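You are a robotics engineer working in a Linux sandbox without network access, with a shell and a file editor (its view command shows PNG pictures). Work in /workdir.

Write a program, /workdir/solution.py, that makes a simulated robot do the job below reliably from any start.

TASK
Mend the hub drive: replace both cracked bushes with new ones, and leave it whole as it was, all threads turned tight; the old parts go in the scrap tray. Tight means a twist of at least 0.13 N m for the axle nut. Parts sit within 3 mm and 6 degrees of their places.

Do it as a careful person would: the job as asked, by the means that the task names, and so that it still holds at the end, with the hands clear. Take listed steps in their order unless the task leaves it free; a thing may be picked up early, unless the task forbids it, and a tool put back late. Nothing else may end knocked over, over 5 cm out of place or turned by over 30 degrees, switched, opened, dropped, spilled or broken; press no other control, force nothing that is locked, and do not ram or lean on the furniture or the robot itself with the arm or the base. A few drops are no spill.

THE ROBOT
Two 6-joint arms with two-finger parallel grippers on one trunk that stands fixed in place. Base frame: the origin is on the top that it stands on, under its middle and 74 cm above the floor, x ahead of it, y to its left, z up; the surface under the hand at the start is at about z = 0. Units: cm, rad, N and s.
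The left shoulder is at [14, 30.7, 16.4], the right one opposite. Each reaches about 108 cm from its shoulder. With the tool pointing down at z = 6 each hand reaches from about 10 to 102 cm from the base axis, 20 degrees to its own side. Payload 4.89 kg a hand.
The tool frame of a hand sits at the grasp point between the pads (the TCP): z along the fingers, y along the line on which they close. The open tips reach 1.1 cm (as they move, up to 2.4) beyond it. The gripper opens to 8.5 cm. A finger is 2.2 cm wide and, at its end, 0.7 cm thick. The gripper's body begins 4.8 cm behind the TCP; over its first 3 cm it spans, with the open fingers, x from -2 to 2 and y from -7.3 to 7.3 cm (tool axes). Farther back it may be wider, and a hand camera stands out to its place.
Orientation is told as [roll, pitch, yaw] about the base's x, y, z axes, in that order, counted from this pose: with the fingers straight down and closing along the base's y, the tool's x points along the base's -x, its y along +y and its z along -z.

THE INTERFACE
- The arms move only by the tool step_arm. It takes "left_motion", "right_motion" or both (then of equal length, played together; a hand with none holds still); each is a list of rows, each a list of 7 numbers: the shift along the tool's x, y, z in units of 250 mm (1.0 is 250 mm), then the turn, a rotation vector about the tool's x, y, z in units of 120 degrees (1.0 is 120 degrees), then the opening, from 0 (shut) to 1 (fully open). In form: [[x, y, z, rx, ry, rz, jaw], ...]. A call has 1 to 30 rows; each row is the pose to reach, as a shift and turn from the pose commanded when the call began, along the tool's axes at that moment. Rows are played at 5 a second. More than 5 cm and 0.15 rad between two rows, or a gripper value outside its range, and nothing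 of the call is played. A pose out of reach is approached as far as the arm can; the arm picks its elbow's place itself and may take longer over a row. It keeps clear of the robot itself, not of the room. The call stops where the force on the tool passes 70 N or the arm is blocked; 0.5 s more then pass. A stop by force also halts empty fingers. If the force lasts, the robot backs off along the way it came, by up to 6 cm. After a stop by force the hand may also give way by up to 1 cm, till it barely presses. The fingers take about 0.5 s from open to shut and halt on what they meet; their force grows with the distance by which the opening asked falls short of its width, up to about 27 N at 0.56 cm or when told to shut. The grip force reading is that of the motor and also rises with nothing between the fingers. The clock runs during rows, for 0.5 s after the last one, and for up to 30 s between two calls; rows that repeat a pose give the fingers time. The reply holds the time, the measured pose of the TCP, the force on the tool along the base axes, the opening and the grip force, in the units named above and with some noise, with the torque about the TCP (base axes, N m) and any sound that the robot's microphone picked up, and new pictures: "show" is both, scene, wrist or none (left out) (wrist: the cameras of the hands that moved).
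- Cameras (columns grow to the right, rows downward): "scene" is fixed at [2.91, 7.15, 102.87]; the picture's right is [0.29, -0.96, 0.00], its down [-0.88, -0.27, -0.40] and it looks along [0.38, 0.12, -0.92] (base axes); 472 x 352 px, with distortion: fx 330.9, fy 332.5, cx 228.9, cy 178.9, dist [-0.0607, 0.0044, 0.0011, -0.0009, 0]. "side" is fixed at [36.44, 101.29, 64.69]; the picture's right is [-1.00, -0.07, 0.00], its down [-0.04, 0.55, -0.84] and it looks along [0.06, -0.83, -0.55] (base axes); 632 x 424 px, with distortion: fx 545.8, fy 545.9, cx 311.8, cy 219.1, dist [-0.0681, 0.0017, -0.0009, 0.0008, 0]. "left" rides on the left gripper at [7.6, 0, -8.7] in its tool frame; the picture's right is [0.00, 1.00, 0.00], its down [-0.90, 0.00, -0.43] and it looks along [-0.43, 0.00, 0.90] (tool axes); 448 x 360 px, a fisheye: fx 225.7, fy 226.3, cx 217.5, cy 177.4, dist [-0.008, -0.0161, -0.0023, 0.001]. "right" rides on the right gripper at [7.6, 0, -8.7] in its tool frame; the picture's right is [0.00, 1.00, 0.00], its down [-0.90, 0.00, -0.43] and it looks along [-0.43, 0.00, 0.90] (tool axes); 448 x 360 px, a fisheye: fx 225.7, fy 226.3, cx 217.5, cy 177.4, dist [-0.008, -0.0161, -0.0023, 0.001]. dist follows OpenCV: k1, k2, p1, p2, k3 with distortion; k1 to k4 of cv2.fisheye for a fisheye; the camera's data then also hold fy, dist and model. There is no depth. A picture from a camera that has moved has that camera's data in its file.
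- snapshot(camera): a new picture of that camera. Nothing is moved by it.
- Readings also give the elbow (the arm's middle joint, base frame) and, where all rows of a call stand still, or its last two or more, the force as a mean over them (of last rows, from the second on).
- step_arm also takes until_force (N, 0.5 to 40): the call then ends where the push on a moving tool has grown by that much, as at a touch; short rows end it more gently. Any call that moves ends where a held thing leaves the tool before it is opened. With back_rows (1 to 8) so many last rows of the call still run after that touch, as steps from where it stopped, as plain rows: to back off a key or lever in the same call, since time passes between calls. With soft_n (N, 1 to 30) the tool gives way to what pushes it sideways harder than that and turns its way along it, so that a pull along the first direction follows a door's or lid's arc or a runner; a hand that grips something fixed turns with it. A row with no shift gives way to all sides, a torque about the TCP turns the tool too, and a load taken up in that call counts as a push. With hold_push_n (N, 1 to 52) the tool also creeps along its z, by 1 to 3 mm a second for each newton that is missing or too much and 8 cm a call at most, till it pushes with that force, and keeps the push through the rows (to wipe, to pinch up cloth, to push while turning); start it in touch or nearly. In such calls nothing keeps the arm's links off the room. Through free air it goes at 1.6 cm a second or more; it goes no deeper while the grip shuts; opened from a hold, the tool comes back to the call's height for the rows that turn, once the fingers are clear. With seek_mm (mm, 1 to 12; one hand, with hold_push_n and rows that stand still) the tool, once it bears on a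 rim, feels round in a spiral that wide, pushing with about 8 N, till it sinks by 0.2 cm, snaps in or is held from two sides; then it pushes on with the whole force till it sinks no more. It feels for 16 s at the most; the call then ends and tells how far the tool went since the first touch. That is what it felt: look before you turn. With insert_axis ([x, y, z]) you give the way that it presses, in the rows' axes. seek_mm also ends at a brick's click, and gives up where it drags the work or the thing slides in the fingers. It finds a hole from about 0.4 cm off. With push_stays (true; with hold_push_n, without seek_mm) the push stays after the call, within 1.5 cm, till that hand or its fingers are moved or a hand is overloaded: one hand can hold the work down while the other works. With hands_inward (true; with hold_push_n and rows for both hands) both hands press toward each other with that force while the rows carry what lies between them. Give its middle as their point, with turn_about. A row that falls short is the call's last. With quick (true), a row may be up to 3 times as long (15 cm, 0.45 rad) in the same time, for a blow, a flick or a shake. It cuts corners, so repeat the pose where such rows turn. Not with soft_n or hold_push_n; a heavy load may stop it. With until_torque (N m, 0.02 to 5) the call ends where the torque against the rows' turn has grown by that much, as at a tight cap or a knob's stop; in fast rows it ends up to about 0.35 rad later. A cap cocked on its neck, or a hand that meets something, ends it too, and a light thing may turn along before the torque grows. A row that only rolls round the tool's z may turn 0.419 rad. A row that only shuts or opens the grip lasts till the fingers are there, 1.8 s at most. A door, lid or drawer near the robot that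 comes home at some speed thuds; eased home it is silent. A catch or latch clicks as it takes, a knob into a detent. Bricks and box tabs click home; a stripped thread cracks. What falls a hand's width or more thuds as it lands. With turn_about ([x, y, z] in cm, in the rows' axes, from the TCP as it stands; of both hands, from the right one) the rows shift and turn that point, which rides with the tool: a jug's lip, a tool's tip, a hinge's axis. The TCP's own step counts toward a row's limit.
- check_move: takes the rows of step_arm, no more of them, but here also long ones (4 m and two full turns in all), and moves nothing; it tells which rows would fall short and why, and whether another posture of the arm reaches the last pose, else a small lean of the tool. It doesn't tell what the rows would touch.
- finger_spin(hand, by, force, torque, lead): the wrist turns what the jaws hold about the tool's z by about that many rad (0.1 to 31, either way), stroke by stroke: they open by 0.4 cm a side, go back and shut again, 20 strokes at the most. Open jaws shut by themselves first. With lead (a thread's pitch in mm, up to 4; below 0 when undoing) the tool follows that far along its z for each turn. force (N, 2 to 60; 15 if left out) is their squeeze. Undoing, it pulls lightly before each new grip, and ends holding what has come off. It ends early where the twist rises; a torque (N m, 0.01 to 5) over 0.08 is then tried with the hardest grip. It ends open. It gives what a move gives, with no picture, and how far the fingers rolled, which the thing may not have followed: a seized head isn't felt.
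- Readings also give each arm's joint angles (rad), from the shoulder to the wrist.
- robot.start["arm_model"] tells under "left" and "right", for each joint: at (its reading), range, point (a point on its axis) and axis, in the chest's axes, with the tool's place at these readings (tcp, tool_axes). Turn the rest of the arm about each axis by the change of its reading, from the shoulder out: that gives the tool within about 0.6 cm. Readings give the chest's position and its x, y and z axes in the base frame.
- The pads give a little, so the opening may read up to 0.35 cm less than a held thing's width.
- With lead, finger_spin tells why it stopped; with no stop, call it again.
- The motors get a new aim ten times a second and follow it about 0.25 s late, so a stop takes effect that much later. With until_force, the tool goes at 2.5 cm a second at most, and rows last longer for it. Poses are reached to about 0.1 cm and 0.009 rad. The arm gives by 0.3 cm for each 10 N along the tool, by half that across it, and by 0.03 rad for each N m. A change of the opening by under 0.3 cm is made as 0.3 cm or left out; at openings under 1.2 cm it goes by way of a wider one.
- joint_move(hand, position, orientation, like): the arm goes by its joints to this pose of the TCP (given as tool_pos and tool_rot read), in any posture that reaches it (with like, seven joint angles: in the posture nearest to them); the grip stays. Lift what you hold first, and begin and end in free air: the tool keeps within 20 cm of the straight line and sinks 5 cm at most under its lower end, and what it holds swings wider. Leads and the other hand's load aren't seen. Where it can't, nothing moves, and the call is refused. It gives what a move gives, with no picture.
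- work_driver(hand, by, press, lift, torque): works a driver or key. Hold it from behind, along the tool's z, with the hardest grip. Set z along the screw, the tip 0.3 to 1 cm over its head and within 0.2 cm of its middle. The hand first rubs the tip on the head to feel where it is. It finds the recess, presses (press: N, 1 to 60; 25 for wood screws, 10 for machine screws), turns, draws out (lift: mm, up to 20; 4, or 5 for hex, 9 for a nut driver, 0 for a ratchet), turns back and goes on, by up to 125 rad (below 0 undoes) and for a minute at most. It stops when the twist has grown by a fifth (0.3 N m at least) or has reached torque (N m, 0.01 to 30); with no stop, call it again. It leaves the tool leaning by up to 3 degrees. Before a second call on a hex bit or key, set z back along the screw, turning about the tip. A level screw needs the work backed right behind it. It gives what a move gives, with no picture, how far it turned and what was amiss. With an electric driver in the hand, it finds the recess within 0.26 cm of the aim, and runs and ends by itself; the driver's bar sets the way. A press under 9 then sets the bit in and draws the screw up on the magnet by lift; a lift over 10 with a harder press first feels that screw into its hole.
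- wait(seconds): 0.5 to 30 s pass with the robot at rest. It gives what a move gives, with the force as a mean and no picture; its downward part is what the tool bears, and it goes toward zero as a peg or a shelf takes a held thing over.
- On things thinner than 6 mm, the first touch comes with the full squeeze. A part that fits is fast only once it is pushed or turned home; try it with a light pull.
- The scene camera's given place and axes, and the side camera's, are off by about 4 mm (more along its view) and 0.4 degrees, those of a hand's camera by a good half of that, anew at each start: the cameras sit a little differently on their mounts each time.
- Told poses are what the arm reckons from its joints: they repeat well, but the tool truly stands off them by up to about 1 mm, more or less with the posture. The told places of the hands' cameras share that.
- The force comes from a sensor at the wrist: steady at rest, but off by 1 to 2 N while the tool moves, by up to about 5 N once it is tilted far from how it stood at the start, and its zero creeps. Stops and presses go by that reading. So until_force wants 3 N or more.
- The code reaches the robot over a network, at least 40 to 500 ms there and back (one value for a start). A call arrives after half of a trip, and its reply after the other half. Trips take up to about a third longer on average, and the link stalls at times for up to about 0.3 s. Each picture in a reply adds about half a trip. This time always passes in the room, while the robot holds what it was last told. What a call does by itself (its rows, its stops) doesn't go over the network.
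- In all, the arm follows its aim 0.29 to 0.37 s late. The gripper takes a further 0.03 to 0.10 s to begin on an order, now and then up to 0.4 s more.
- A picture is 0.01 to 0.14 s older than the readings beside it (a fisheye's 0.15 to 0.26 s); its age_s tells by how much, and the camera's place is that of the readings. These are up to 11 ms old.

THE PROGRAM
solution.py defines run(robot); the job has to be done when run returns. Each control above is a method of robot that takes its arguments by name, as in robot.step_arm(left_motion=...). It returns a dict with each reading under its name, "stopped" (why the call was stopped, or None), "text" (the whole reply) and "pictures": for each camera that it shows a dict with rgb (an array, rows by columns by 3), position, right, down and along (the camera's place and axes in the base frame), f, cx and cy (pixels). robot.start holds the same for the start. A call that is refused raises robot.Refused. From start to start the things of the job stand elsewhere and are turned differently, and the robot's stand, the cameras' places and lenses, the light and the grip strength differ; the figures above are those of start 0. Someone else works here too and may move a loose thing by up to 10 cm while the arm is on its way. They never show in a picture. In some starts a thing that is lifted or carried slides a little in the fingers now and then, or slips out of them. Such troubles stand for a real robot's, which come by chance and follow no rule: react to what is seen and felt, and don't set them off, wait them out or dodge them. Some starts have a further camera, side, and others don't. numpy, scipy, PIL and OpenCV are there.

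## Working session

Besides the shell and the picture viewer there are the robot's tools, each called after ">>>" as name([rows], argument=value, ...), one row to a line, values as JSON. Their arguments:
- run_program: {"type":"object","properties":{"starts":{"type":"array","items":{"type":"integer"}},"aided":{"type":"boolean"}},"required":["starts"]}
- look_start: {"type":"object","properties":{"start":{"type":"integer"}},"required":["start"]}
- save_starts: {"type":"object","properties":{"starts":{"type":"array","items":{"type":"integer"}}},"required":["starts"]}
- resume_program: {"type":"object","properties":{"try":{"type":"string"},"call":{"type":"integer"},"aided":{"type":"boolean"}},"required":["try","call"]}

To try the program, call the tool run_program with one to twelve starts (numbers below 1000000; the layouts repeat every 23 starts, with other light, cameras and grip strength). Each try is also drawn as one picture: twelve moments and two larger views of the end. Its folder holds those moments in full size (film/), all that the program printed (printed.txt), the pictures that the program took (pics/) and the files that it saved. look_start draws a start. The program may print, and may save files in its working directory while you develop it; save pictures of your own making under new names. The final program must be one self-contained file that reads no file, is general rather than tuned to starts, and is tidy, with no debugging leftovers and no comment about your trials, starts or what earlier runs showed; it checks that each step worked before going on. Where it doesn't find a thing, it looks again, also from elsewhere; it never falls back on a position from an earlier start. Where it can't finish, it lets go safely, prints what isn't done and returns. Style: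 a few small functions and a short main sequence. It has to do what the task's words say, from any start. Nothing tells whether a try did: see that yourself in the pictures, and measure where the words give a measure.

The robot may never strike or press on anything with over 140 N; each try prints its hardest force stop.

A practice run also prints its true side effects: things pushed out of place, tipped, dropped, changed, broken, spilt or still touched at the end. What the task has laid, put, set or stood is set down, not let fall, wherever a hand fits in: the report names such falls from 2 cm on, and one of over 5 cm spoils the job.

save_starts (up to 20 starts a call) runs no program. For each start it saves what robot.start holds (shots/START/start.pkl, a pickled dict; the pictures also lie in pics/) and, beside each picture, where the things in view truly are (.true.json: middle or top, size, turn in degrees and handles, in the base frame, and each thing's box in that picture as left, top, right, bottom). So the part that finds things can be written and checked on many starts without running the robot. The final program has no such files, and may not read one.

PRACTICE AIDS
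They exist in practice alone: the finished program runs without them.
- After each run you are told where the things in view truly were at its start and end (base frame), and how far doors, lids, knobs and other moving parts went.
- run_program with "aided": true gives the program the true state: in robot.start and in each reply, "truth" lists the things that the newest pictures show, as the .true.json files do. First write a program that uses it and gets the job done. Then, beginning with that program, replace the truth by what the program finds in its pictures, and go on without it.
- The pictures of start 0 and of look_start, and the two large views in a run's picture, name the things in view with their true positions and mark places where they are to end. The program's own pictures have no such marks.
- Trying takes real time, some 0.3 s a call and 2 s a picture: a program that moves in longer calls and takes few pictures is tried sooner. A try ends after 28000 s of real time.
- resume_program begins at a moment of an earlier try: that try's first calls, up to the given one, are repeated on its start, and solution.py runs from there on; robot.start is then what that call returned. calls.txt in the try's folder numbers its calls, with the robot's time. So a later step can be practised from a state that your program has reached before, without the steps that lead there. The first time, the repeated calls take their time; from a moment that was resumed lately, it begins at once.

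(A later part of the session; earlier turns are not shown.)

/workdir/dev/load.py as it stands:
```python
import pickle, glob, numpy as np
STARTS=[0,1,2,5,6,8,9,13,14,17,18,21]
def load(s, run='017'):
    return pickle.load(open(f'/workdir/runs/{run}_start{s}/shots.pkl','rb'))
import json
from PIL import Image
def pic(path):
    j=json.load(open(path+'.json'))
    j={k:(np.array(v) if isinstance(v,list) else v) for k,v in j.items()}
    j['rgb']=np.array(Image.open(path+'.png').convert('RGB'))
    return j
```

```bash
cd /workdir && cat src/d_job.py && cat dev/dbg.py && cat dev/build.sh dev/calls.sh
```

```text
# ---------------------------------------------------------------- the job

HEX = math.pi / 3
STROKE = 5 * HEX
TIGHT = 0.24
NEARBY = np.stack(np.meshgrid(np.linspace(-0.4, 0.4, 41), np.linspace(-0.4, 0.4, 41), 0.0), -1).reshape(-1, 3)


class Job(Bench):
    def __init__(self, robot):
        super().__init__(robot)
        self.scrap_side = UP

    def make_room(self):
        """Fold the left arm up out of the way, which also swings its shoulder back from the bench."""
        left = Hand(self.hand.robot, "left")
        self.hand.rise(38)
        self.hand.move(Pose(np.array([38.0, -18, 38]), 0.0, 0.0))
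        left.rise(48)
        for pos in ((42.0, 42, 58), (36.0, 27, 60), (28.0, 10, 66)):
            left.move(Pose(np.array(pos), 0.0, 0.0))
        if left.pose.pos[2] < 56:
            raise Trouble("the left arm doesn't get out of the way")

    def find_drive(self):
        for aside in (0.0, 5.0):
            self.survey(aside)
            found = [measure(view, SPROCKET, point, SPROCKET_SEAT, 3.5)
                     for view in self.views for point in sightings(view, SPROCKET, SPROCKET_SEAT)]
            if any(score > SURE and self.calibrate(place) for place, score in sorted(found, key=lambda item: -item[1])):
                return
        raise Trouble("the hub drive isn't to be seen")

    def calibrate(self, place):
        """Look at the sprocket from four sides, and fit the axle's place and the camera's mount to that."""
        self.axis, shots = at(place.middle, 0.0), []
        yaw = nearest_turn(place.yaw, 0.0, math.pi / 2)
        for side, height in ((0, 27), (2, 17), (1, 17), (0, 17), (-1, 17)):
            self.travel(Pose(self.axis + 3.5 * heading(side * math.pi / 2), side * math.pi / 2, 0.0), height)
            view = self.look()
            marks = sprocket_marks(view, self.axis, yaw, SPROCKET_SEAT)
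            shift, score = match(view, [line for _, lines in marks for line in lines], 14)
            if score < SURE:
                return False
            pixels = [view.project(point) + shift + match(view, [(line + shift, sign) for line, sign in lines], 2)[0]
                      for point, lines in marks]
            shots.append((view.picture, np.array(pixels)))

        def errors(guess):
            points = np.vstack([pin_circle(guess[6:], guess[8], SPROCKET_SEAT + BOLT_RISE), at(guess[6:], SPACER_SEAT)])
            misses = [View(picture, guess[:6]).project(points) - pixels for picture, pixels in shots]
            return np.concatenate([*np.reshape(misses, (-1, 2)), guess[:3] * 0.75, guess[3:6] * 37])

        result = least_squares(errors, [*np.zeros(6), *self.axis[:2], yaw], loss="soft_l1", f_scale=0.3)
        self.mount, self.axis, self.hub_yaw = result.x[:6], at(result.x[6:], 0.0), result.x[8]
        return np.median(abs(result.fun)) < 0.5

    def reach_onto_drive(self, part, point, foot, yaw):
        """Come down around a part on the drive, as far as the fingers get, and take hold of it."""
        hand, pose = self.hand, Pose(at(point, foot + part.hold), yaw, 0.0)
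        hand.rise(self.travel_height())
        hand.open(part.jaw)
        self.travel(pose)
        if hand.lower(pose.pos[2]) > 0.3:
            hand.rise(hand.pose.pos[2] + 0.4)
        hand.settle(at(point, hand.pose.pos[2]))
        return self.take_hold(part, self.place_in_hand(part))

    def place_in_hand(self, part):
        return Place(self.hand.pose.pos - UP * (part.hold - part.height / 2), self.hub_yaw, False)

    def wrist_range(self):
        middle = self.mid_yaw(self.axis)
        return middle - STROKE / 2, middle + STROKE / 2

    def regrip_nut(self, yaw):
        """Open, turn the hand by whole flats to about `yaw` and grip again."""
        hand = self.hand
        hand.open(0.34)
        hand.roll(nearest_turn(0.0, yaw - hand.pose.yaw, HEX))
        if not hand.shut_on(NUT):
            raise Trouble("the fingers miss the axle nut")

    def unscrew_nut(self):
        """Turn the nut stroke by stroke till it follows a light pull."""
        hand, (low, high) = self.hand, self.wrist_range()
        if not self.reach_onto_drive(NUT, self.axis, NUT_SEAT, nearest_turn(self.hub_yaw, low + HEX / 2, HEX)):
            raise Trouble("the fingers miss the axle nut")
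        turns, hand.held = 0.0, None
        while turns < 13:
            turn = high - hand.pose.yaw
            turns += turn / (2 * math.pi)
            height = NUT_SEAT + NUT.hold + min(turns * THREAD_PITCH, 0.75)
            hand.roll(turn, height - hand.pose.pos[2])
            if turns > 6.8:
                if not hand.nudge(UP, 0.1, until_force=5) or not hand.grips(NUT):
                    return self.take_hold(NUT, self.place_in_hand(NUT)._replace(yaw=hand.pose.yaw))
                hand.nudge(UP * (height - hand.pose.pos[2]))
            self.regrip_nut(low)
        raise Trouble("the axle nut doesn't come off")

    def take_off(self, part, point, foot, put_away):
        """Lift a part off the drive and put it away. If it slips, take it from where it has fallen."""
        hand, over_seat = self.hand, True
        for _ in range(6):
            try:
                if hand.held or over_seat and self.reach_onto_drive(part, point, foot, self.yaw_at(point)):
                    if hand.nudge(UP * max(self.travel_height() - hand.pose.pos[2], 0.5), 0.4, until_force=35):
                        hand.held = None
                        raise Trouble(f"the {part.name} is stuck")
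                    self.sprocket_on &= part is not SPROCKET
                else:
                    self.fetch(part)
                return put_away()
            except Slipped:
                self.note_fall(part)
                over_seat = apart(hand.pose.pos, point) < 6
        raise Trouble(f"the {part.name} keeps slipping")

    def yaw_at(self, point):
        """A yaw for the hand over a seat; at a pocket, the fingers stand between the neighbouring bushes."""
        if apart(point, self.axis) < 1:
            return nearest_turn(self.hand.pose.yaw, self.mid_yaw(self.axis), math.pi)
        return nearest_turn(math.atan2(*(point - self.axis)[1::-1]), self.mid_yaw(self.axis), math.pi)

    def strip_drive(self):
        self.unscrew_nut()
        for part, foot in ((NUT, NUT_SEAT + 0.75), (SPACER, SPACER_SEAT), (SPROCKET, SPROCKET_SEAT)):
            self.take_off(part, self.axis, foot, self.park)

    def find_cracked(self):
        """The pockets of the two cracked bushes, which are grey where sound ones are black."""
        pockets, shades = pin_circle(self.axis, self.hub_yaw, BUSH_TOP), []
        self.hand.open(1.0)
        for yaw in np.array([0, 1, 2, -1]) * math.pi / 2:
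            self.travel(Pose(self.axis + 5 * heading(yaw), yaw, 0.0), 19)
            view = self.look()
            light = view.tones[0]
            shades.append([np.median(view.sample(light, ring(pocket, 0.95)))
                           - np.median(view.sample(light, ring(at(pocket, HUB_TOP), 1.9))) for pocket in pockets])
            order = np.argsort(np.mean(shades, 0))
            if len(shades) > 1 and np.diff(np.mean(shades, 0)[order])[1] > 0.3:
                return pockets[order[2:]]
        raise Trouble("two cracked bushes can't be told from the sound ones")

    def lay_in_tray(self):
        """Set the held bush into the tray, at the other end from the last one."""
        self.tray = self.tray or self.find_tray()
        for _ in range(6):
            middle, length = self.tray
            side = length * (-1 if length @ self.scrap_side > 0 else 1)
            poses = [self.holding_pose(middle + reach * side, TRAY_FLOOR, yaw)
                     for reach in (2.5, 1.2) for yaw in np.arange(-4, 5, math.pi / 12)]
            pose = (self.best_pose(poses[:len(poses) // 2], OLD_BUSH.jaw, self.heights())
                    or self.best_pose(poses[len(poses) // 2:], OLD_BUSH.jaw, self.heights()))
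            if not pose:
                self.scrap_side = side
                continue
            self.travel(pose)
            self.tray = tray_in(self.look()) or self.find_tray()
            if apart(self.tray[0], middle) < 1 and abs(self.tray[1] @ length) > 0.95:
                self.scrap_side = side
                if self.set_down(pose.pos[2]):
                    return
                self.bumps.append(pose)
        raise Trouble("the cracked bush can't be set into the tray")

    def scrap_bush(self, pocket, count):
        """Take out a cracked bush, which makes `count` in the tray. A lost one doesn't hold up the rest."""
        try:
            self.take_off(OLD_BUSH, pocket, BUSH_SEAT + 0.1, self.lay_in_tray)
        except Lost:
            if len(self.rummage(OLD_BUSH, self.find_tray()[0], TRAY_FLOOR)) < count:
                print("Not done: a cracked bush has fallen and isn't to be seen in the scrap tray.")
        self.places.pop(OLD_BUSH, None)

    def has_slid(self):
        """Look at the held part: allow for a small shift in the fingers, and tell of a large one."""
        hand, held = self.hand, self.hand.held
        place = Place(hand.pose.pos + hand.axes @ held.offset, hand.pose.yaw + held.spin, False)
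        seen, score = fit(self.look(), held.part, [place], 0.6)
        shift = hand.axes[:, 0] @ (seen.middle - place.middle)
        hand.held = held._replace(offset=held.offset + (0.7 * shift, 0, 0))
        return abs(shift) > 0.3 or score < 0.5

    def bring(self, part, point, rim, yaw_for):
        """Fetch a part and bring it over a point of the drive; gives the pose in which it touches height `rim`."""
        self.fetch(part)
        yaw = yaw_for(self.hand.held)
        self.travel(self.holding_pose(point, rim, yaw))
        return None if self.has_slid() else self.holding_pose(point, rim, yaw)

    def feel_in(self, pose, depth, force=7):
        """Work the held part down by `depth` from `pose`; where it is stopped, try the likeliest points nearby."""
        hand = self.hand
        if hand.lower(pose.pos[2] + 0.3, force) > 0.2:
            return False
        points = pose.pos + NEARBY @ frame(pose.yaw, 0.0).T
        doubt = np.sum((NEARBY / (0.18, 0.11, 1)) ** 2, axis=1)
        for _ in range(16):
            hand.settle(at(points[doubt.argmin()], hand.pose.pos[2]))
            if hand.lower(pose.pos[2] - depth, force, step=0.1) < 0.22:
                return True
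            away = np.linalg.norm((points - hand.pose.pos)[:, :2], axis=1)
            doubt += 2.5 * np.exp(-(away / 0.07) ** 2) + (away / 0.2) ** 2 * (hand.pose.pos[2] < pose.pos[2] - 0.8)
            hand.rise(hand.pose.pos[2] + 0.45)
        return False

    def fit_part(self, part, point, rim, foot, yaw_for, seat):
        """Bring a part and seat it, anew if it slides, slips or doesn't go in."""
        for _ in range(8):
            try:
                pose = self.bring(part, point, rim, yaw_for)
                if pose and seat(pose):
                    del self.places[part]
                    return
            except Slipped:
                self.note_fall(part)
            if self.hand.held or apart(self.hand.pose.pos, point) < 3:
                self.take_off(part, point, foot, self.park)
        raise Trouble(f"the {part.name} doesn't go into its place")

    def press_home(self, pocket):
        """Press on a bush with the shut fingers; tells whether it comes down to its height."""
        hand = self.hand
        hand.open(OLD_BUSH.jaw)
        hand.rise(BUSH_TOP + 1.5 + FINGER_TIP)
        hand.open(0.0)
        hand.nudge(at(pocket - hand.pose.pos, 0.0))
        home = any(hand.lower(BUSH_TOP + FINGER_TIP - 0.9, force, step=0.15) < 1.05 for force in (14, 25, 38))
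        hand.rise(self.travel_height())
        return home

    def swap_bushes(self):
        pockets = self.find_cracked()
        for count, pocket in enumerate(pockets, 1):
            self.scrap_bush(pocket, count)
        for pocket in pockets:
            self.fit_part(NEW_BUSH, pocket, HUB_TOP, BUSH_SEAT + 0.7, lambda held: self.yaw_at(pocket),
                          lambda pose: self.feel_in(pose, 0.6) and self.press_home(pocket))
            self.views = []

    def fit_sprocket(self):
        hand = self.hand

        def yaw(held):
            straight = nearest_turn(self.hub_yaw - held.spin, self.mid_yaw(self.axis), 2 * math.pi)
            return straight if self.wrist_allows(Pose(self.axis, straight, 0.0)) else nearest_turn(straight, 0.8, math.pi)

        def seat(pose):
            if not self.feel_in(pose, 2.5, 8):
                return False
            home = pose.pos[2] - (AXLE_TOP - 1.8 - SPROCKET_SEAT)
            for turn in (0.0, 0.02, -0.04, 0.06, -0.08):
                hand.roll(turn)
                if any(hand.lower(home - 0.5, 8, step=0.15) < 0.7 for _ in range(2)):
                    hand.open(SPROCKET.jaw)
                    self.sprocket_on = True
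                    return True
                hand.rise(home + 1.8)
            return False

        self.fit_part(SPROCKET, self.axis, AXLE_TOP - 1.8, SPROCKET_SEAT, yaw, seat)

    def fit_spacer(self):
        def seat(pose):
            return self.feel_in(pose, 1.9) and self.set_down(pose.pos[2] - AXLE_TOP + SPACER_SEAT, 0.3)

        self.fit_part(SPACER, self.axis, AXLE_TOP, SPACER_SEAT, lambda held: self.yaw_at(self.axis), seat)

    def fit_nut(self):
        high = self.wrist_range()[1]
        self.fit_part(NUT, self.axis, AXLE_TOP, NUT_SEAT + 0.75, lambda held: high, lambda pose: self.feel_in(pose, 0.7, 6))

    def screw_nut(self):
        hand, (low, high) = self.hand, self.wrist_range()
        turns = 0.0
        self.regrip_nut(high)
        while turns < 11:
            start = hand.pose
            sink = min(THREAD_PITCH * STROKE / (2 * math.pi), start.pos[2] - NUT_SEAT - NUT.hold)
            stopped = hand.roll(low - start.yaw, -sink, 0.18, until_torque=0.08)
            turns += (start.yaw - hand.pose.yaw) / (2 * math.pi)
            self.regrip_nut(high)
            if stopped and self.tighten():
                if turns < 5.5:
                    raise Trouble("the axle nut binds before it is down")
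                return hand.open(NUT.jaw)
        raise Trouble("the axle nut doesn't get tight")

    def tighten(self):
        hand = self.hand
        hand.open(0.34)
        slack = hand.read("ft_torque")[2]
        hand.shut_on(NUT)
        for _ in range(25):
            hand.roll(-0.03)
            if abs(hand.read("ft_torque")[2] - slack) > TIGHT:
                return True
        return False

    def build_drive(self):
        self.fit_sprocket()
        self.fit_spacer()
        self.fit_nut()
        self.screw_nut()

    def withdraw(self):
        """Set down what is still held and lift the hand clear."""
        try:
            if self.hand.held:
                self.park()
        except (Trouble, Slipped):
            self.hand.lower(FINGER_TIP)
        self.hand.open(max(self.hand.jaw, OLD_BUSH.jaw))
        self.hand.rise(30)


def run(robot):
    job = Job(robot)
    steps = [job.make_room, job.find_drive, job.strip_drive, job.swap_bushes, job.build_drive]
    try:
        while steps:
            steps[0]()
            steps.pop(0)
    except (Trouble, Slipped, robot.Refused) as trouble:
        print(f"Stopped: {trouble}. Not done:", ", ".join(step.__name__.replace("_", " ") for step in steps))
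    job.withdraw()


# ======== development logging (not part of the final program)
import functools, pickle as _pickle, traceback as _tb
_run = run
_S = {"depth": 0, "t": 0.0, "truth": [], "n": 0, "log": [], "job": None}
np.set_printoptions(precision=2, suppress=True, linewidth=200)
def _f(v):
    if isinstance(v, Part): return v.name
    if isinstance(v, (Pose, Place, Held)): return type(v).__name__[:2] + "(" + ",".join(_f(x) for x in v) + ")"
    if isinstance(v, (float, np.floating)): return f"{v:.2f}"
    if isinstance(v, np.ndarray): return str(v) if v.size < 10 else "arr"
    if isinstance(v, (list, tuple)): return "[" + ",".join(_f(x) for x in v[:5]) + "]"
    if isinstance(v, View): return "view"
    if callable(v): return "fn"
    return str(v)
def _log(*a):
    _S["log"].append(f"{_S['n']:4d} {_S['t']:5.0f} " + " " * _S["depth"] + " ".join(str(x) for x in a))
def _trace(owner, name):
    fn = getattr(owner, name) if owner else globals()[name]
    @functools.wraps(fn)
    def w(*a, **k):
        args = a[1:] if owner else a
        if owner: _log(">", name, *[_f(x) for x in args])
        _S["depth"] += 1
        try:
            r = fn(*a, **k)
        except BaseException as e:
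            _S["depth"] -= 1; _log("!", name, type(e).__name__, e); raise
        _S["depth"] -= 1
        if r is not None: _log("<", name, _f(r))
        return r
    if owner and isinstance(vars(owner).get(name), staticmethod): w = staticmethod(w)
    setattr(owner, name, w) if owner else globals().__setitem__(name, w)
for _n in "survey best_pose seen rummage find pick take_hold park set_down fetch".split(): _trace(Bench, _n)
for _n in [n for n, v in vars(Job).items() if callable(v) and n not in ("__init__", "wrist_range", "yaw_at", "place_in_hand", "regrip_nut")]: _trace(Job, _n)
_trace(None, "tray_in")
_fit = fit
def fit(view, part, places, reach):
    r = _fit(view, part, places, reach)
    import sys
    if sys._getframe(1).f_code.co_name in ("pick", "has_slid"): _log("fit", part.name, _f(r), "from", _f(places[len(places) // 2]))
    return r
_NAMES = ("new bush", "cracked bush", "axle nut", "axle spacer", "chain sprocket", "scrap tray")
class _Proxy:
    def __init__(self, robot): self._r = robot; self.start = robot.start; self.Refused = robot.Refused; self.prev = {}; self.rng = np.random.default_rng(int(abs(sum(robot.start['right_tool_pos'])) * 100 + robot.start['pictures']['right']['f'] * 100) + SEED)
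    def __getattr__(self, name):
        fn = getattr(self._r, name)
        def call(**k):
            _S["n"] += 1
            held = _S["job"].hand.held
            if INJECT and name == "step_arm" and held and "right_motion" in k and held.part is not SPROCKET:
                rows = k["right_motion"]
                if len(rows) > 3 and self.rng.random() < INJECT * (len(rows) * 0.3 if "until_force" in k else 2.5 * len(rows)):
                    i = int(self.rng.integers(1, len(rows) - 1))
                    gap = held.part.width / 8.5 + 0.12
                    _log("INJECT", held.part.name, i, len(rows))
                    last = rows[i + 1]
                    k["right_motion"] = rows[:i] + [rows[i][:6] + [gap]] + [last[:6] + [gap]] * 2
                    k["right_motion"] = k["right_motion"][:30]
                    fn(**k)
                    k = {"right_motion": [[0.0] * 7]}
            r = fn(**k)
            _S["t"] = r.get("time_s", _S["t"])
            if name == "step_arm":
                s = "right" if "right_motion" in k else "left"
                extra = {a: b for a, b in k.items() if "motion" not in a}
                other = [f"{a}={b}" for a, b in r.items() if "sound" in a or "heard" in a]
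                _log(".", s[0], r[s + "_tool_pos"], r[s + "_tool_rot"], "F", r[s + "_wrist_force"], "Tz", r[s + "_ft_torque"][2], "gap", r[s + "_finger_gap"], extra or "", ("STOP " + r["stopped"][:110]) if r["stopped"] else "", *other)
            elif name == "check_move":
                if "short" in r["text"]: _log(". check", r["text"][:110])
            elif name == "snapshot":
                _log(". PIC", _S["n"])
                now = {(t["name"], tuple(t["centre"]), t["yaw"], t["tilt"]) for t in r.get("truth") or [] if t["name"] in _NAMES}
                for t in sorted(now - set(self.prev)): _log(". TRUE", *t)
                self.prev = now | set(self.prev)
            return r
        return call
_init = Job.__init__
def _init2(self, robot): _S["job"] = self; _init(self, robot)
Job.__init__ = _init2
def run(robot):
    try:
        _run(_Proxy(robot))
    except Exception:
        print(_tb.format_exc()[-150:]); _log(_tb.format_exc())
    j = _S["job"]
    _log("mount", list(np.round(j.mount, 5)), "axis", j.axis, j.hub_yaw)
    open("log.txt", "w").write("\n".join(_S["log"]) + "\n")
    _pickle.dump(dict(mount=j.mount, axis=j.axis, yaw=j.hub_yaw, clear=j.clear), open("state.pkl", "wb"))
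    print("injected", sum("INJECT" in l for l in _S["log"]), "slips", sum("left the tool" in l for l in _S["log"]))
#!/bin/bash
cd /workdir
cat src/a_vision.py src/b_hand.py src/c_bench.py src/d_job.py > dev/main.py
if [ "$1" = final ]; then cp dev/main.py solution.py; else (cat dev/main.py; echo "INJECT, SEED = ${1:-0}, ${2:-0}"; cat dev/dbg.py) > solution.py; fi
python -c "import solution" && wc -l dev/main.py; rm -rf __pycache__
#!/bin/bash
awk -v a=$2 -v b=$3 '$1>=a && $1<=b' runs/$1/log.txt | grep -v "best_pose \[" | sed 's/STOP stopped in row/ST/; s/(right hand): the force on the tool changed.*//; s/(right hand): the held thing left.*/LEFT/; s/{.until_force.: \([0-9]*\)}/uf\1/; s/  */ /g' | cut -c1-${4:-170}
```

```bash
cd /workdir && ls runs | tail -20; for s in 20 22 0 13; do echo "== $s"; grep -n "INJECT\|! \|> rummage\|< rummage\|> fetch\|> park" runs/026_start$s/log.txt | cut -c1-170 | head -60; done
```

```text
024_start2
024_start20
024_start21
024_start22
024_start4
024_start6
025_start0
025_start13
025_start18
025_start20
025_start21
025_start22
025_start4
025_start6
026_start0
026_start13
026_start20
026_start21
026_start22
026_start6
== 20
90:  66   164   > park
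93:  68   164    INJECT axle nut 3 6
95:  68   169   ! park Slipped 
96:  68   169   > fetch axle nut
121:  79   190    > park
153:  97   229   > park
175: 110   264   > park
196: 122   297   > park
263: 156   381     INJECT cracked bush 6 8
265: 156   386    ! lay_in_tray Slipped 
266: 156   386    > fetch cracked bush
300: 174   415       > rummage cracked bush [31.48  2.98  0.  ] 8.00
309: 182   432       < rummage []
310: 182   432       > rummage cracked bush [35.5 21.   1.8] 2.15
318: 189   459       < rummage []
341: 203   491       > rummage cracked bush [31.48  2.98  0.  ] 8.00
350: 211   511       < rummage []
351: 211   511       > rummage cracked bush [35.5 21.   1.8] 2.15
359: 218   538       < rummage []
360: 218   538      ! find Lost no cracked bush is to be found within reach
361: 218   538     ! pick Lost no cracked bush is to be found within reach
362: 218   538    ! fetch Lost no cracked bush is to be found within reach
363: 218   538   ! take_off Lost no cracked bush is to be found within reach
377: 228   563   > rummage cracked bush [18.04 21.99  0.  ] 0.40
384: 234   578   < rummage [Pl([18.7  24.54  1.6 ],0.00,False),Pl([19.34 17.88  1.6 ],0.00,False)]
387: 234   578    > fetch new bush
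435: 259   637    > fetch new bush
502: 295   712     > fetch sprocket
545: 317   760     > fetch spacer
591: 341   807     > fetch axle nut
== 22
87:  63   143   > park
90:  65   143    INJECT axle nut 1 6
92:  65   147   ! park Slipped 
93:  65   147   > fetch axle nut
119:  79   170      > rummage axle nut [31.51  8.    0.  ] 9.85
126:  85   184      < rummage [Pl([32.87 11.32 10.5 ],0.10,False)]
145:  96   208   > park
148:  98   208    INJECT axle nut 2 4
150:  98   212   ! park Slipped 
160: 103   219   > fetch axle nut
163: 103   219      > rummage axle nut [31.51  8.    0.  ] 9.85
173: 111   237      < rummage [Pl([32.96 11.46 10.5 ],0.16,False)]
192: 122   263   > park
195: 124   263    INJECT axle nut 2 4
197: 124   267   ! park Slipped 
207: 129   274   > fetch axle nut
210: 129   274      > rummage axle nut [31.51  8.    0.  ] 9.85
220: 137   292      < rummage [Pl([32.94 11.49 10.5 ],0.02,False)]
239: 148   317   > park
243: 151   319    INJECT axle nut 2 5
245: 151   322   ! park Slipped 
246: 151   322   > fetch axle nut
270: 162   343    > park
303: 180   380   > park
307: 183   383    INJECT axle nut 16 22
309: 183   389   ! park Slipped 
310: 183   389   > fetch axle nut
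332: 194   406   > park
354: 207   436   > park
378: 222   471   > park
421: 244   515     INJECT cracked bush 3 8
423: 244   519    ! lay_in_tray Slipped 
424: 244   519    > fetch cracked bush
458: 263   550       > rummage cracked bush [31.51  8.    0.  ] 8.00
467: 271   566       < rummage []
468: 271   566       > rummage cracked bush [28.25 -9.75  1.8 ] 2.15
476: 278   591       < rummage []
498: 291   618       > rummage cracked bush [31.51  8.    0.  ] 8.00
507: 299   634       < rummage []
508: 299   634       > rummage cracked bush [28.25 -9.75  1.8 ] 2.15
516: 306   660       < rummage []
517: 306   660      ! find Lost no cracked bush is to be found within reach
518: 306   660     ! pick Lost no cracked bush is to be found within reach
519: 306   660    ! fetch Lost no cracked bush is to be found within reach
520: 306   660   ! take_off Lost no cracked bush is to be found within reach
533: 315   682   > rummage cracked bush [28.08 23.05  0.  ] 0.40
540: 321   696   < rummage []
567: 333   733    > fetch new bush
617: 359   781    > fetch new bush
683: 394   846     > fetch sprocket
726: 416   890     > fetch spacer
749: 429   909     INJECT spacer 2 9
751: 429   912    ! bring Slipped 
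753: 429   912     > fetch spacer
800: 453   954     > fetch axle nut
== 0
87:  63   136   > park
112:  79   171   > park
136:  94   204   > park
218: 134   290    > fetch new bush
244: 148   314    INJECT new bush 2 9
246: 148   316   ! bring Slipped 
248: 148   316    > fetch new bush
272: 162   336    INJECT new bush 11 23
274: 162   340   ! bring Slipped 
276: 162   340    > fetch new bush
279: 162   340       > rummage new bush [31.46  7.98  0.  ] 8.00
289: 170   356       < rummage [Pl([28.97 10.14  9.2 ],0.00,False),Pl([28.96  5.47  9.2 ],0.00,False)]
333: 193   403    > fetch new bush
354: 203   419       > rummage new bush [31.46  7.98  0.  ] 8.00
361: 209   432       < rummage []
362: 209   432       > rummage new bush [ 20.  -10.    1.8] 2.15
370: 216   456       < rummage []
371: 216   456       > rummage new bush [30.62 29.11  0.  ] 0.40
379: 223   478       < rummage []
394: 233   498       > rummage new bush [31.46  7.98  0.  ] 8.00
401: 239   510       < rummage []
402: 239   510       > rummage new bush [ 20.  -10.    1.8] 2.15
410: 246   534       < rummage []
411: 246   534       > rummage new bush [30.62 29.01  0.  ] 0.40
419: 253   556       < rummage []
420: 253   556      ! find Lost no new bush is to be found within reach
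421: 253   556     ! pick Lost no new bush is to be found within reach
422: 253   556    ! fetch Lost no new bush is to be found within reach
423: 253   556   ! bring Lost no new bush is to be found within reach
424: 253   556  ! fit_part Lost no new bush is to be found within reach
425: 253   556 ! swap_bushes Lost no new bush is to be found within reach
== 13
87:  63   159   > park
112:  79   198   > park
136:  94   236   > park
217: 133   334    > fetch new bush
242: 145   356     > park
296: 174   423    > fetch new bush
335: 196   463    INJECT new bush 3 9
337: 196   467   ! bring Slipped 
339: 196   467    > fetch new bush
392: 225   524     > fetch sprocket
435: 247   572     > fetch spacer
560: 312   687     ! fetch Trouble the spacer can't be taken up
561: 312   687    ! bring Trouble the spacer can't be taken up
562: 312   687   ! fit_part Trouble the spacer can't be taken up
563: 312   687  ! fit_spacer Trouble the spacer can't be taken up
564: 312   687 ! build_drive Trouble the spacer can't be taken up
```

```bash
cd /workdir && dev/calls.sh 026_start13 79 94 | head -40; echo; dev/calls.sh 026_start13 247 312 | head -130
```

```text
 79 198 . r [31.5, 3.0, 17.44] [0.005, 0.003, 0.45] F [0.1, 0.9, -0.9] Tz -0.03 gap 2.4 uf35 
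 79 198 > park
 80 198 < best_pose Po([18.7 11.48 2.67],0.45,0.00)
 81 201 . r [18.68, 11.48, 17.46] [-0.007, 0.002, 0.449] F [0.4, 0.4, -0.6] Tz -0.01 gap 2.4 
 81 201 > set_down 2.67
 82 208 . r [18.65, 11.52, 4.0] [-0.007, 0.0, 0.449] F [0.5, 0.7, 0.0] Tz 0.01 gap 2.4 uf6 
 83 211 . r [18.65, 11.51, 2.71] [-0.007, 0.0, 0.449] F [0.6, 0.3, 0.7] Tz -0.01 gap 2.4 uf4 ST 11 
 84 213 . r [18.65, 11.52, 2.7] [-0.007, 0.0, 0.449] F [0.4, 0.6, 0.5] Tz -0.01 gap 4.08 
 85 214 . r [18.64, 11.48, 5.01] [-0.007, 0.0, 0.449] F [0.4, 0.7, -0.4] Tz -0.01 gap 4.08 
 85 214 < set_down True
 85 214 > take_off sprocket [31.48 3.01 0. ] 7.70 fn
 85 214 > reach_onto_drive sprocket [31.48 3.01 0. ] 7.70 0.45
 86 217 . r [18.68, 11.49, 17.23] [-0.007, 0.0, 0.449] F [0.0, 0.4, -0.5] Tz -0.02 gap 4.08 
 87 219 . r [18.68, 11.49, 17.23] [-0.007, 0.0, 0.449] F [-0.4, 0.4, -0.4] Tz -0.02 gap 5.97 
 88 221 . r [31.49, 3.02, 17.22] [0.007, -0.002, 0.45] F [-0.6, 1.0, 0.0] Tz -0.01 gap 5.97 
 89 224 . r [31.55, 3.04, 12.44] [0.005, -0.002, 0.45] F [0.1, 0.2, 0.3] Tz -0.01 gap 5.97 uf6 
 90 226 . r [31.42, 2.95, 12.42] [0.005, -0.002, 0.45] F [0.3, 0.6, 0.7] Tz -0.02 gap 5.97 
 91 227 . r [31.45, 3.04, 12.43] [0.005, -0.002, 0.45] F [0.2, 0.7, 0.5] Tz -0.02 gap 5.97 
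 92 229 . r [31.54, 3.03, 12.43] [0.005, -0.002, 0.45] F [-0.2, 0.8, 0.2] Tz -0.02 gap 5.97 
 92 229 > take_hold sprocket Pl([31.54 3.03 9.48],-0.00,False)
 93 231 . r [31.52, 3.02, 12.44] [0.005, -0.002, 0.45] F [-0.2, 0.2, -0.4] Tz 0.0 gap 4.21 
 93 231 < take_hold True
 93 231 < reach_onto_drive True
 94 236 . r [31.53, 2.98, 19.62] [0.005, -0.002, 0.45] F [-0.3, 0.2, -5.5] Tz -0.02 gap 4.21 uf35 
 94 236 > park

 247 572 . r [31.5, 3.03, 12.39] [-0.002, -0.002, 0.789] F [0.4, 0.4, 0.4] Tz 0.01 gap 5.91 
 247 572 > fit_spacer
 247 572 > fit_part spacer [31.48 3.01 0. ] 13.85 11.30 fn fn
 247 572 > bring spacer [31.48 3.01 0. ] 13.85 fn
 247 572 > fetch spacer
 247 572 > pick spacer
 247 572 > find spacer
 248 572 < best_pose Po([18.75 11.5 2.65],0.00,0)
 249 574 . r [31.47, 3.03, 17.28] [-0.002, -0.002, 0.789] F [0.4, -0.2, 0.2] Tz 0.0 gap 5.91 
 250 577 . r [18.76, 11.52, 17.21] [0.004, 0.003, -0.002] F [0.3, 0.2, 0.1] Tz 0.0 gap 5.91 
 251 578 . r [18.77, 11.52, 17.21] [-0.005, 0.004, -0.002] F [0.0, 0.2, -0.3] Tz 0.0 gap 4.13 
 252 578 . PIC 252
 252 578 < find Pl([18.73 11.54 0.65],0.00,False)
 253 578 < best_pose Po([18.73 11.54 2.65],0.00,0)
 254 581 . r [18.77, 11.51, 17.22] [0.003, -0.005, -0.001] F [0.2, 0.2, 0.3] Tz 0.0 gap 4.13 
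 255 587 . r [18.73, 11.54, 5.88] [0.003, -0.005, -0.001] F [0.2, 0.4, 0.3] Tz 0.02 gap 4.13 uf6 
 256 587 . PIC 256
 256 587 . TRUE axle spacer (25.6, 11.3, 0.7) -82.0 0
 256 587 fit spacer [Pl([18.77 11.22 0.65],-0.06,False),0.03] from Pl([18.73 11.54 0.65],0.00,False)
 256 587 < pick False
 256 587 > pick spacer
 256 587 > find spacer
 257 587 < best_pose Po([18.73 11.54 2.65],0.00,0)
 258 591 . r [18.7, 11.53, 17.26] [0.003, -0.005, -0.001] F [0.5, -0.1, -0.5] Tz 0.0 gap 4.13 
 259 592 . r [18.82, 11.48, 17.23] [0.004, 0.003, 0.007] F [-0.3, 0.2, 0.2] Tz 0.0 gap 4.13 
 260 592 . PIC 260
 260 592 > seen [view] [18.73 11.54 0.65]
 260 592 < seen [Pl([25.72 11.28 0.65],0.00,False)]
 260 592 < find Pl([25.72 11.28 0.65],0.00,False)
 261 592 < best_pose Po([25.55 11.92 2.77],-1.31,-0.30)
 262 597 . r [25.45, 11.88, 17.3] [0.0, -0.302, -1.309] F [0.4, 0.2, 0.6] Tz 0.0 gap 4.13 
 263 603 . r [25.47, 11.93, 5.98] [0.0, -0.302, -1.309] F [0.8, -0.2, 0.1] Tz -0.01 gap 4.13 uf6 
 264 603 . PIC 264
 264 603 fit spacer [Pl([25.59 11.2 0.65],0.00,False),0.68] from Pl([25.72 11.28 0.65],0.00,False)
 264 603 < pick False
 264 603 > pick spacer
 264 603 > find spacer
 265 603 < best_pose Po([25.55 11.92 2.77],-1.31,-0.30)
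 266 607 . r [25.47, 11.92, 17.19] [0.0, -0.302, -1.309] F [0.9, 0.2, 0.0] Tz -0.04 gap 4.13 
 267 608 . r [25.57, 11.92, 17.3] [0.0, -0.302, -1.309] F [0.6, -0.3, 0.1] Tz -0.01 gap 4.13 
 268 608 . PIC 268
 268 608 < find Pl([25.57 11.11 0.65],0.00,False)
 269 608 < best_pose Po([25.57 11.77 2.77],-1.57,-0.30)
 270 612 . r [25.58, 11.81, 17.28] [0.002, -0.302, -1.573] F [0.5, 0.4, 0.3] Tz -0.01 gap 4.13 
 271 617 . r [25.58, 11.81, 5.95] [0.002, -0.302, -1.571] F [1.0, 0.1, 0.9] Tz -0.02 gap 4.13 uf6 
 272 617 . PIC 272
 272 617 fit spacer [Pl([25.59 10.97 0.65],0.06,False),0.56] from Pl([25.57 11.11 0.65],0.00,False)
 272 617 < pick False
 272 617 > pick spacer
 272 617 > find spacer
 273 617 < best_pose Po([25.57 11.77 2.77],-1.57,-0.30)
 274 621 . r [25.54, 11.8, 17.19] [0.002, -0.302, -1.571] F [1.1, 0.1, 0.1] Tz -0.04 gap 4.13 
 275 623 . r [25.57, 11.79, 17.29] [0.002, -0.302, -1.571] F [0.4, -0.3, 0.2] Tz -0.01 gap 4.13 
 276 623 . PIC 276
 276 623 < find Pl([25.59 11.07 0.65],0.00,False)
 277 623 < best_pose Po([25.59 11.73 2.77],-1.57,-0.30)
 278 626 . r [25.66, 11.67, 17.25] [-0.007, -0.293, -1.569] F [0.9, 0.3, 0.2] Tz -0.03 gap 4.13 
 279 631 . r [25.66, 11.65, 5.95] [-0.007, -0.293, -1.569] F [1.2, -0.2, 0.9] Tz -0.04 gap 4.13 uf6 
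 280 631 . PIC 280
 280 631 fit spacer [Pl([25.57 10.94 0.65],0.03,False),0.57] from Pl([25.59 11.07 0.65],0.00,False)
 280 631 < pick False
 280 631 > pick spacer
 280 631 > find spacer
 281 631 < best_pose Po([25.59 11.73 2.77],-1.57,-0.30)
 282 635 . r [25.64, 11.67, 17.3] [-0.007, -0.293, -1.569] F [0.9, -0.3, 0.4] Tz -0.04 gap 4.13 
 283 637 . r [25.53, 11.71, 17.2] [0.002, -0.302, -1.571] F [0.5, -0.1, 0.3] Tz 0.0 gap 4.13 
 284 637 . PIC 284
 284 637 < find Pl([25.57 11.07 0.65],0.00,False)
 285 637 < best_pose Po([25.57 11.73 2.77],-1.57,-0.30)
 286 640 . r [25.64, 11.79, 17.27] [0.002, -0.302, -1.571] F [0.6, -0.1, 0.4] Tz -0.01 gap 4.13 
 287 645 . r [25.59, 11.81, 5.93] [0.002, -0.302, -1.571] F [1.3, -0.5, 1.2] Tz -0.04 gap 4.13 uf6 
 288 645 . PIC 288
 288 645 fit spacer [Pl([25.56 11.03 0.65],0.04,False),0.54] from Pl([25.57 11.07 0.65],0.00,False)
 288 645 < pick False
 288 645 > pick spacer
 288 645 > find spacer
 289 645 < best_pose Po([25.57 11.73 2.77],-1.57,-0.30)
 290 649 . r [25.66, 11.75, 17.28] [0.002, -0.302, -1.571] F [0.6, 0.0, 0.7] Tz -0.03 gap 4.13 
 291 650 . r [25.54, 11.76, 17.26] [0.002, -0.302, -1.571] F [0.9, 0.2, 0.7] Tz -0.03 gap 4.13 
 292 650 . PIC 292
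 292 650 < find Pl([25.59 11.07 0.65],0.00,False)
 293 650 < best_pose Po([25.59 11.73 2.77],-1.57,-0.30)
 294 653 . r [25.57, 11.74, 17.25] [-0.005, -0.295, -1.578] F [0.9, 0.1, 0.5] Tz -0.03 gap 4.13 
 295 659 . r [25.58, 11.72, 5.99] [-0.005, -0.295, -1.578] F [1.0, -0.2, 0.4] Tz -0.03 gap 4.13 uf6 
 296 659 . PIC 296
 296 659 fit spacer [Pl([25.57 11.03 0.65],-0.06,False),0.59] from Pl([25.59 11.07 0.65],0.00,False)
 296 659 < pick False
 296 659 > pick spacer
 296 659 > find spacer
 297 659 < best_pose Po([25.59 11.73 2.77],-1.57,-0.30)
 298 663 . r [25.54, 11.68, 17.22] [-0.005, -0.295, -1.578] F [1.1, 0.3, 0.6] Tz -0.06 gap 4.13 
 299 664 . r [25.67, 11.79, 17.2] [0.003, -0.304, -1.571] F [1.4, 0.0, 0.1] Tz -0.05 gap 4.13 
 300 664 . PIC 300
 300 664 < find Pl([25.53 11.07 0.65],0.00,False)
 301 664 < best_pose Po([25.53 11.73 2.77],-1.57,-0.30)
 302 667 . r [25.45, 11.68, 17.28] [-0.005, -0.295, -1.567] F [0.9, 0.1, 0.2] Tz -0.03 gap 4.13 
 303 673 . r [25.49, 11.7, 6.01] [-0.005, -0.295, -1.569] F [1.1, 0.2, 0.7] Tz -0.03 gap 4.13 uf6 
 304 673 . PIC 304
 304 673 fit spacer [Pl([25.57 11.09 0.65],-0.06,False),0.58] from Pl([25.53 11.07 0.65],0.00,False)
 304 673 < pick False
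 304 673 > pick spacer
 304 673 > find spacer
 305 673 < best_pose Po([25.53 11.73 2.77],-1.57,-0.30)
 306 677 . r [25.48, 11.72, 17.26] [-0.005, -0.295, -1.569] F [0.8, 0.5, 0.2] Tz -0.04 gap 4.13 
 307 678 . r [25.47, 11.73, 17.25] [0.004, -0.304, -1.571] F [0.9, 0.3, 0.1] Tz -0.03 gap 4.13 
 308 678 . PIC 308
 308 678 < find Pl([25.57 11.07 0.65],0.00,False)
 309 678 < best_pose Po([25.57 11.73 2.77],-1.57,-0.30)
 310 681 . r [25.57, 11.71, 17.22] [0.004, -0.304, -1.571] F [1.1, 0.2, 0.3] Tz -0.06 gap 4.13 
 311 687 . r [25.62, 11.74, 5.94] [0.004, -0.297, -1.571] F [0.7, -0.2, 1.0] Tz -0.02 gap 4.13 uf6 
 312 687 . PIC 312
 312 687 fit spacer [Pl([25.59 11.17 0.65],-0.06,False),0.56] from Pl([25.57 11.07 0.65],0.00,False)
 312 687 < pick False
 312 687 ! fetch Trouble the spacer can't be taken up
 312 687 ! bring Trouble the spacer can't be taken up
 312 687 ! fit_part Trouble the spacer can't be taken up
 312 687 ! fit_spacer Trouble the spacer can't be taken up
 312 687 ! build_drive Trouble the spacer can't be taken up
 312 687 > withdraw
```

```bash
cd /workdir && ls runs/026_start13/pics | tail -40 | tr '\n' ' '; cat dev/t_sight.py; cat dev/mont.py
```

```text
255_right.json 255_right.png 274_right.json 274_right.png 279_right.json 279_right.png 285_right.json 285_right.png 299_right.json 299_right.png 303_right.json 303_right.png 307_right.json 307_right.png 312_right.json 312_right.png 316_right.json 316_right.png 320_right.json 320_right.png 324_right.json 324_right.png 329_right.json 329_right.png 333_right.json 333_right.png 337_right.json 337_right.png 341_right.json 341_right.png 345_right.json 345_right.png 349_right.json 349_right.png 354_right.json 354_right.png 358_right.json 358_right.png 362_right.json 362_right.png import sys,pickle; sys.path.insert(0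,'dev')
from main import *
from load import pic
def view(run,n):
    return View(pic(f'runs/{run}/pics/{n:03d}_right'), pickle.load(open(f'runs/{run}/state.pkl','rb'))['mount'])
if __name__=='__main__':
  for run,n,p in (('023_start13',210,(40.7,6,1.2)),('023_start13',225,(40.7,6,1.2))):
    v=view(run,n); px=v.project(np.array(p)).astype(int); print(px)
    sl=(slice(px[1]-16,px[1]+17,4),slice(px[0]-16,px[0]+17,4))
    np.set_printoptions(precision=2,suppress=True,linewidth=200)
    print(v.masks['shade'][sl]); print(v.masks['bench'][sl]*1+2*v.masks['black'][sl]); print(measure(v,NEW_BUSH,np.array(p)))
import sys
from PIL import Image, ImageDraw
out, cols, scale = sys.argv[1], int(sys.argv[2]), float(sys.argv[3])
fs = sys.argv[4:]
ims = [Image.open(f).convert('RGB') for f in fs]
ims = [i.resize((int(i.width*scale), int(i.height*scale)), Image.LANCZOS) for i in ims]
w = max(i.width for i in ims); h = max(i.height for i in ims)
W = Image.new('RGB', (w*cols, h*((len(ims)+cols-1)//cols)))
for k, i in enumerate(ims):
    ImageDraw.Draw(i).text((3, 3), '/'.join(fs[k].split('/')[-3::2]), fill=(255,255,0))
    W.paste(i, (w*(k%cols), h*(k//cols)))
W.save(out)
```

```bash
cd /workdir && P=runs/026_start13/pics; python dev/mont.py m1.png 3 1.2 $P/299_right.png $P/303_right.png $P/307_right.png $P/312_right.png $P/316_right.png $P/320_right.png
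```

```text
(no output)
```

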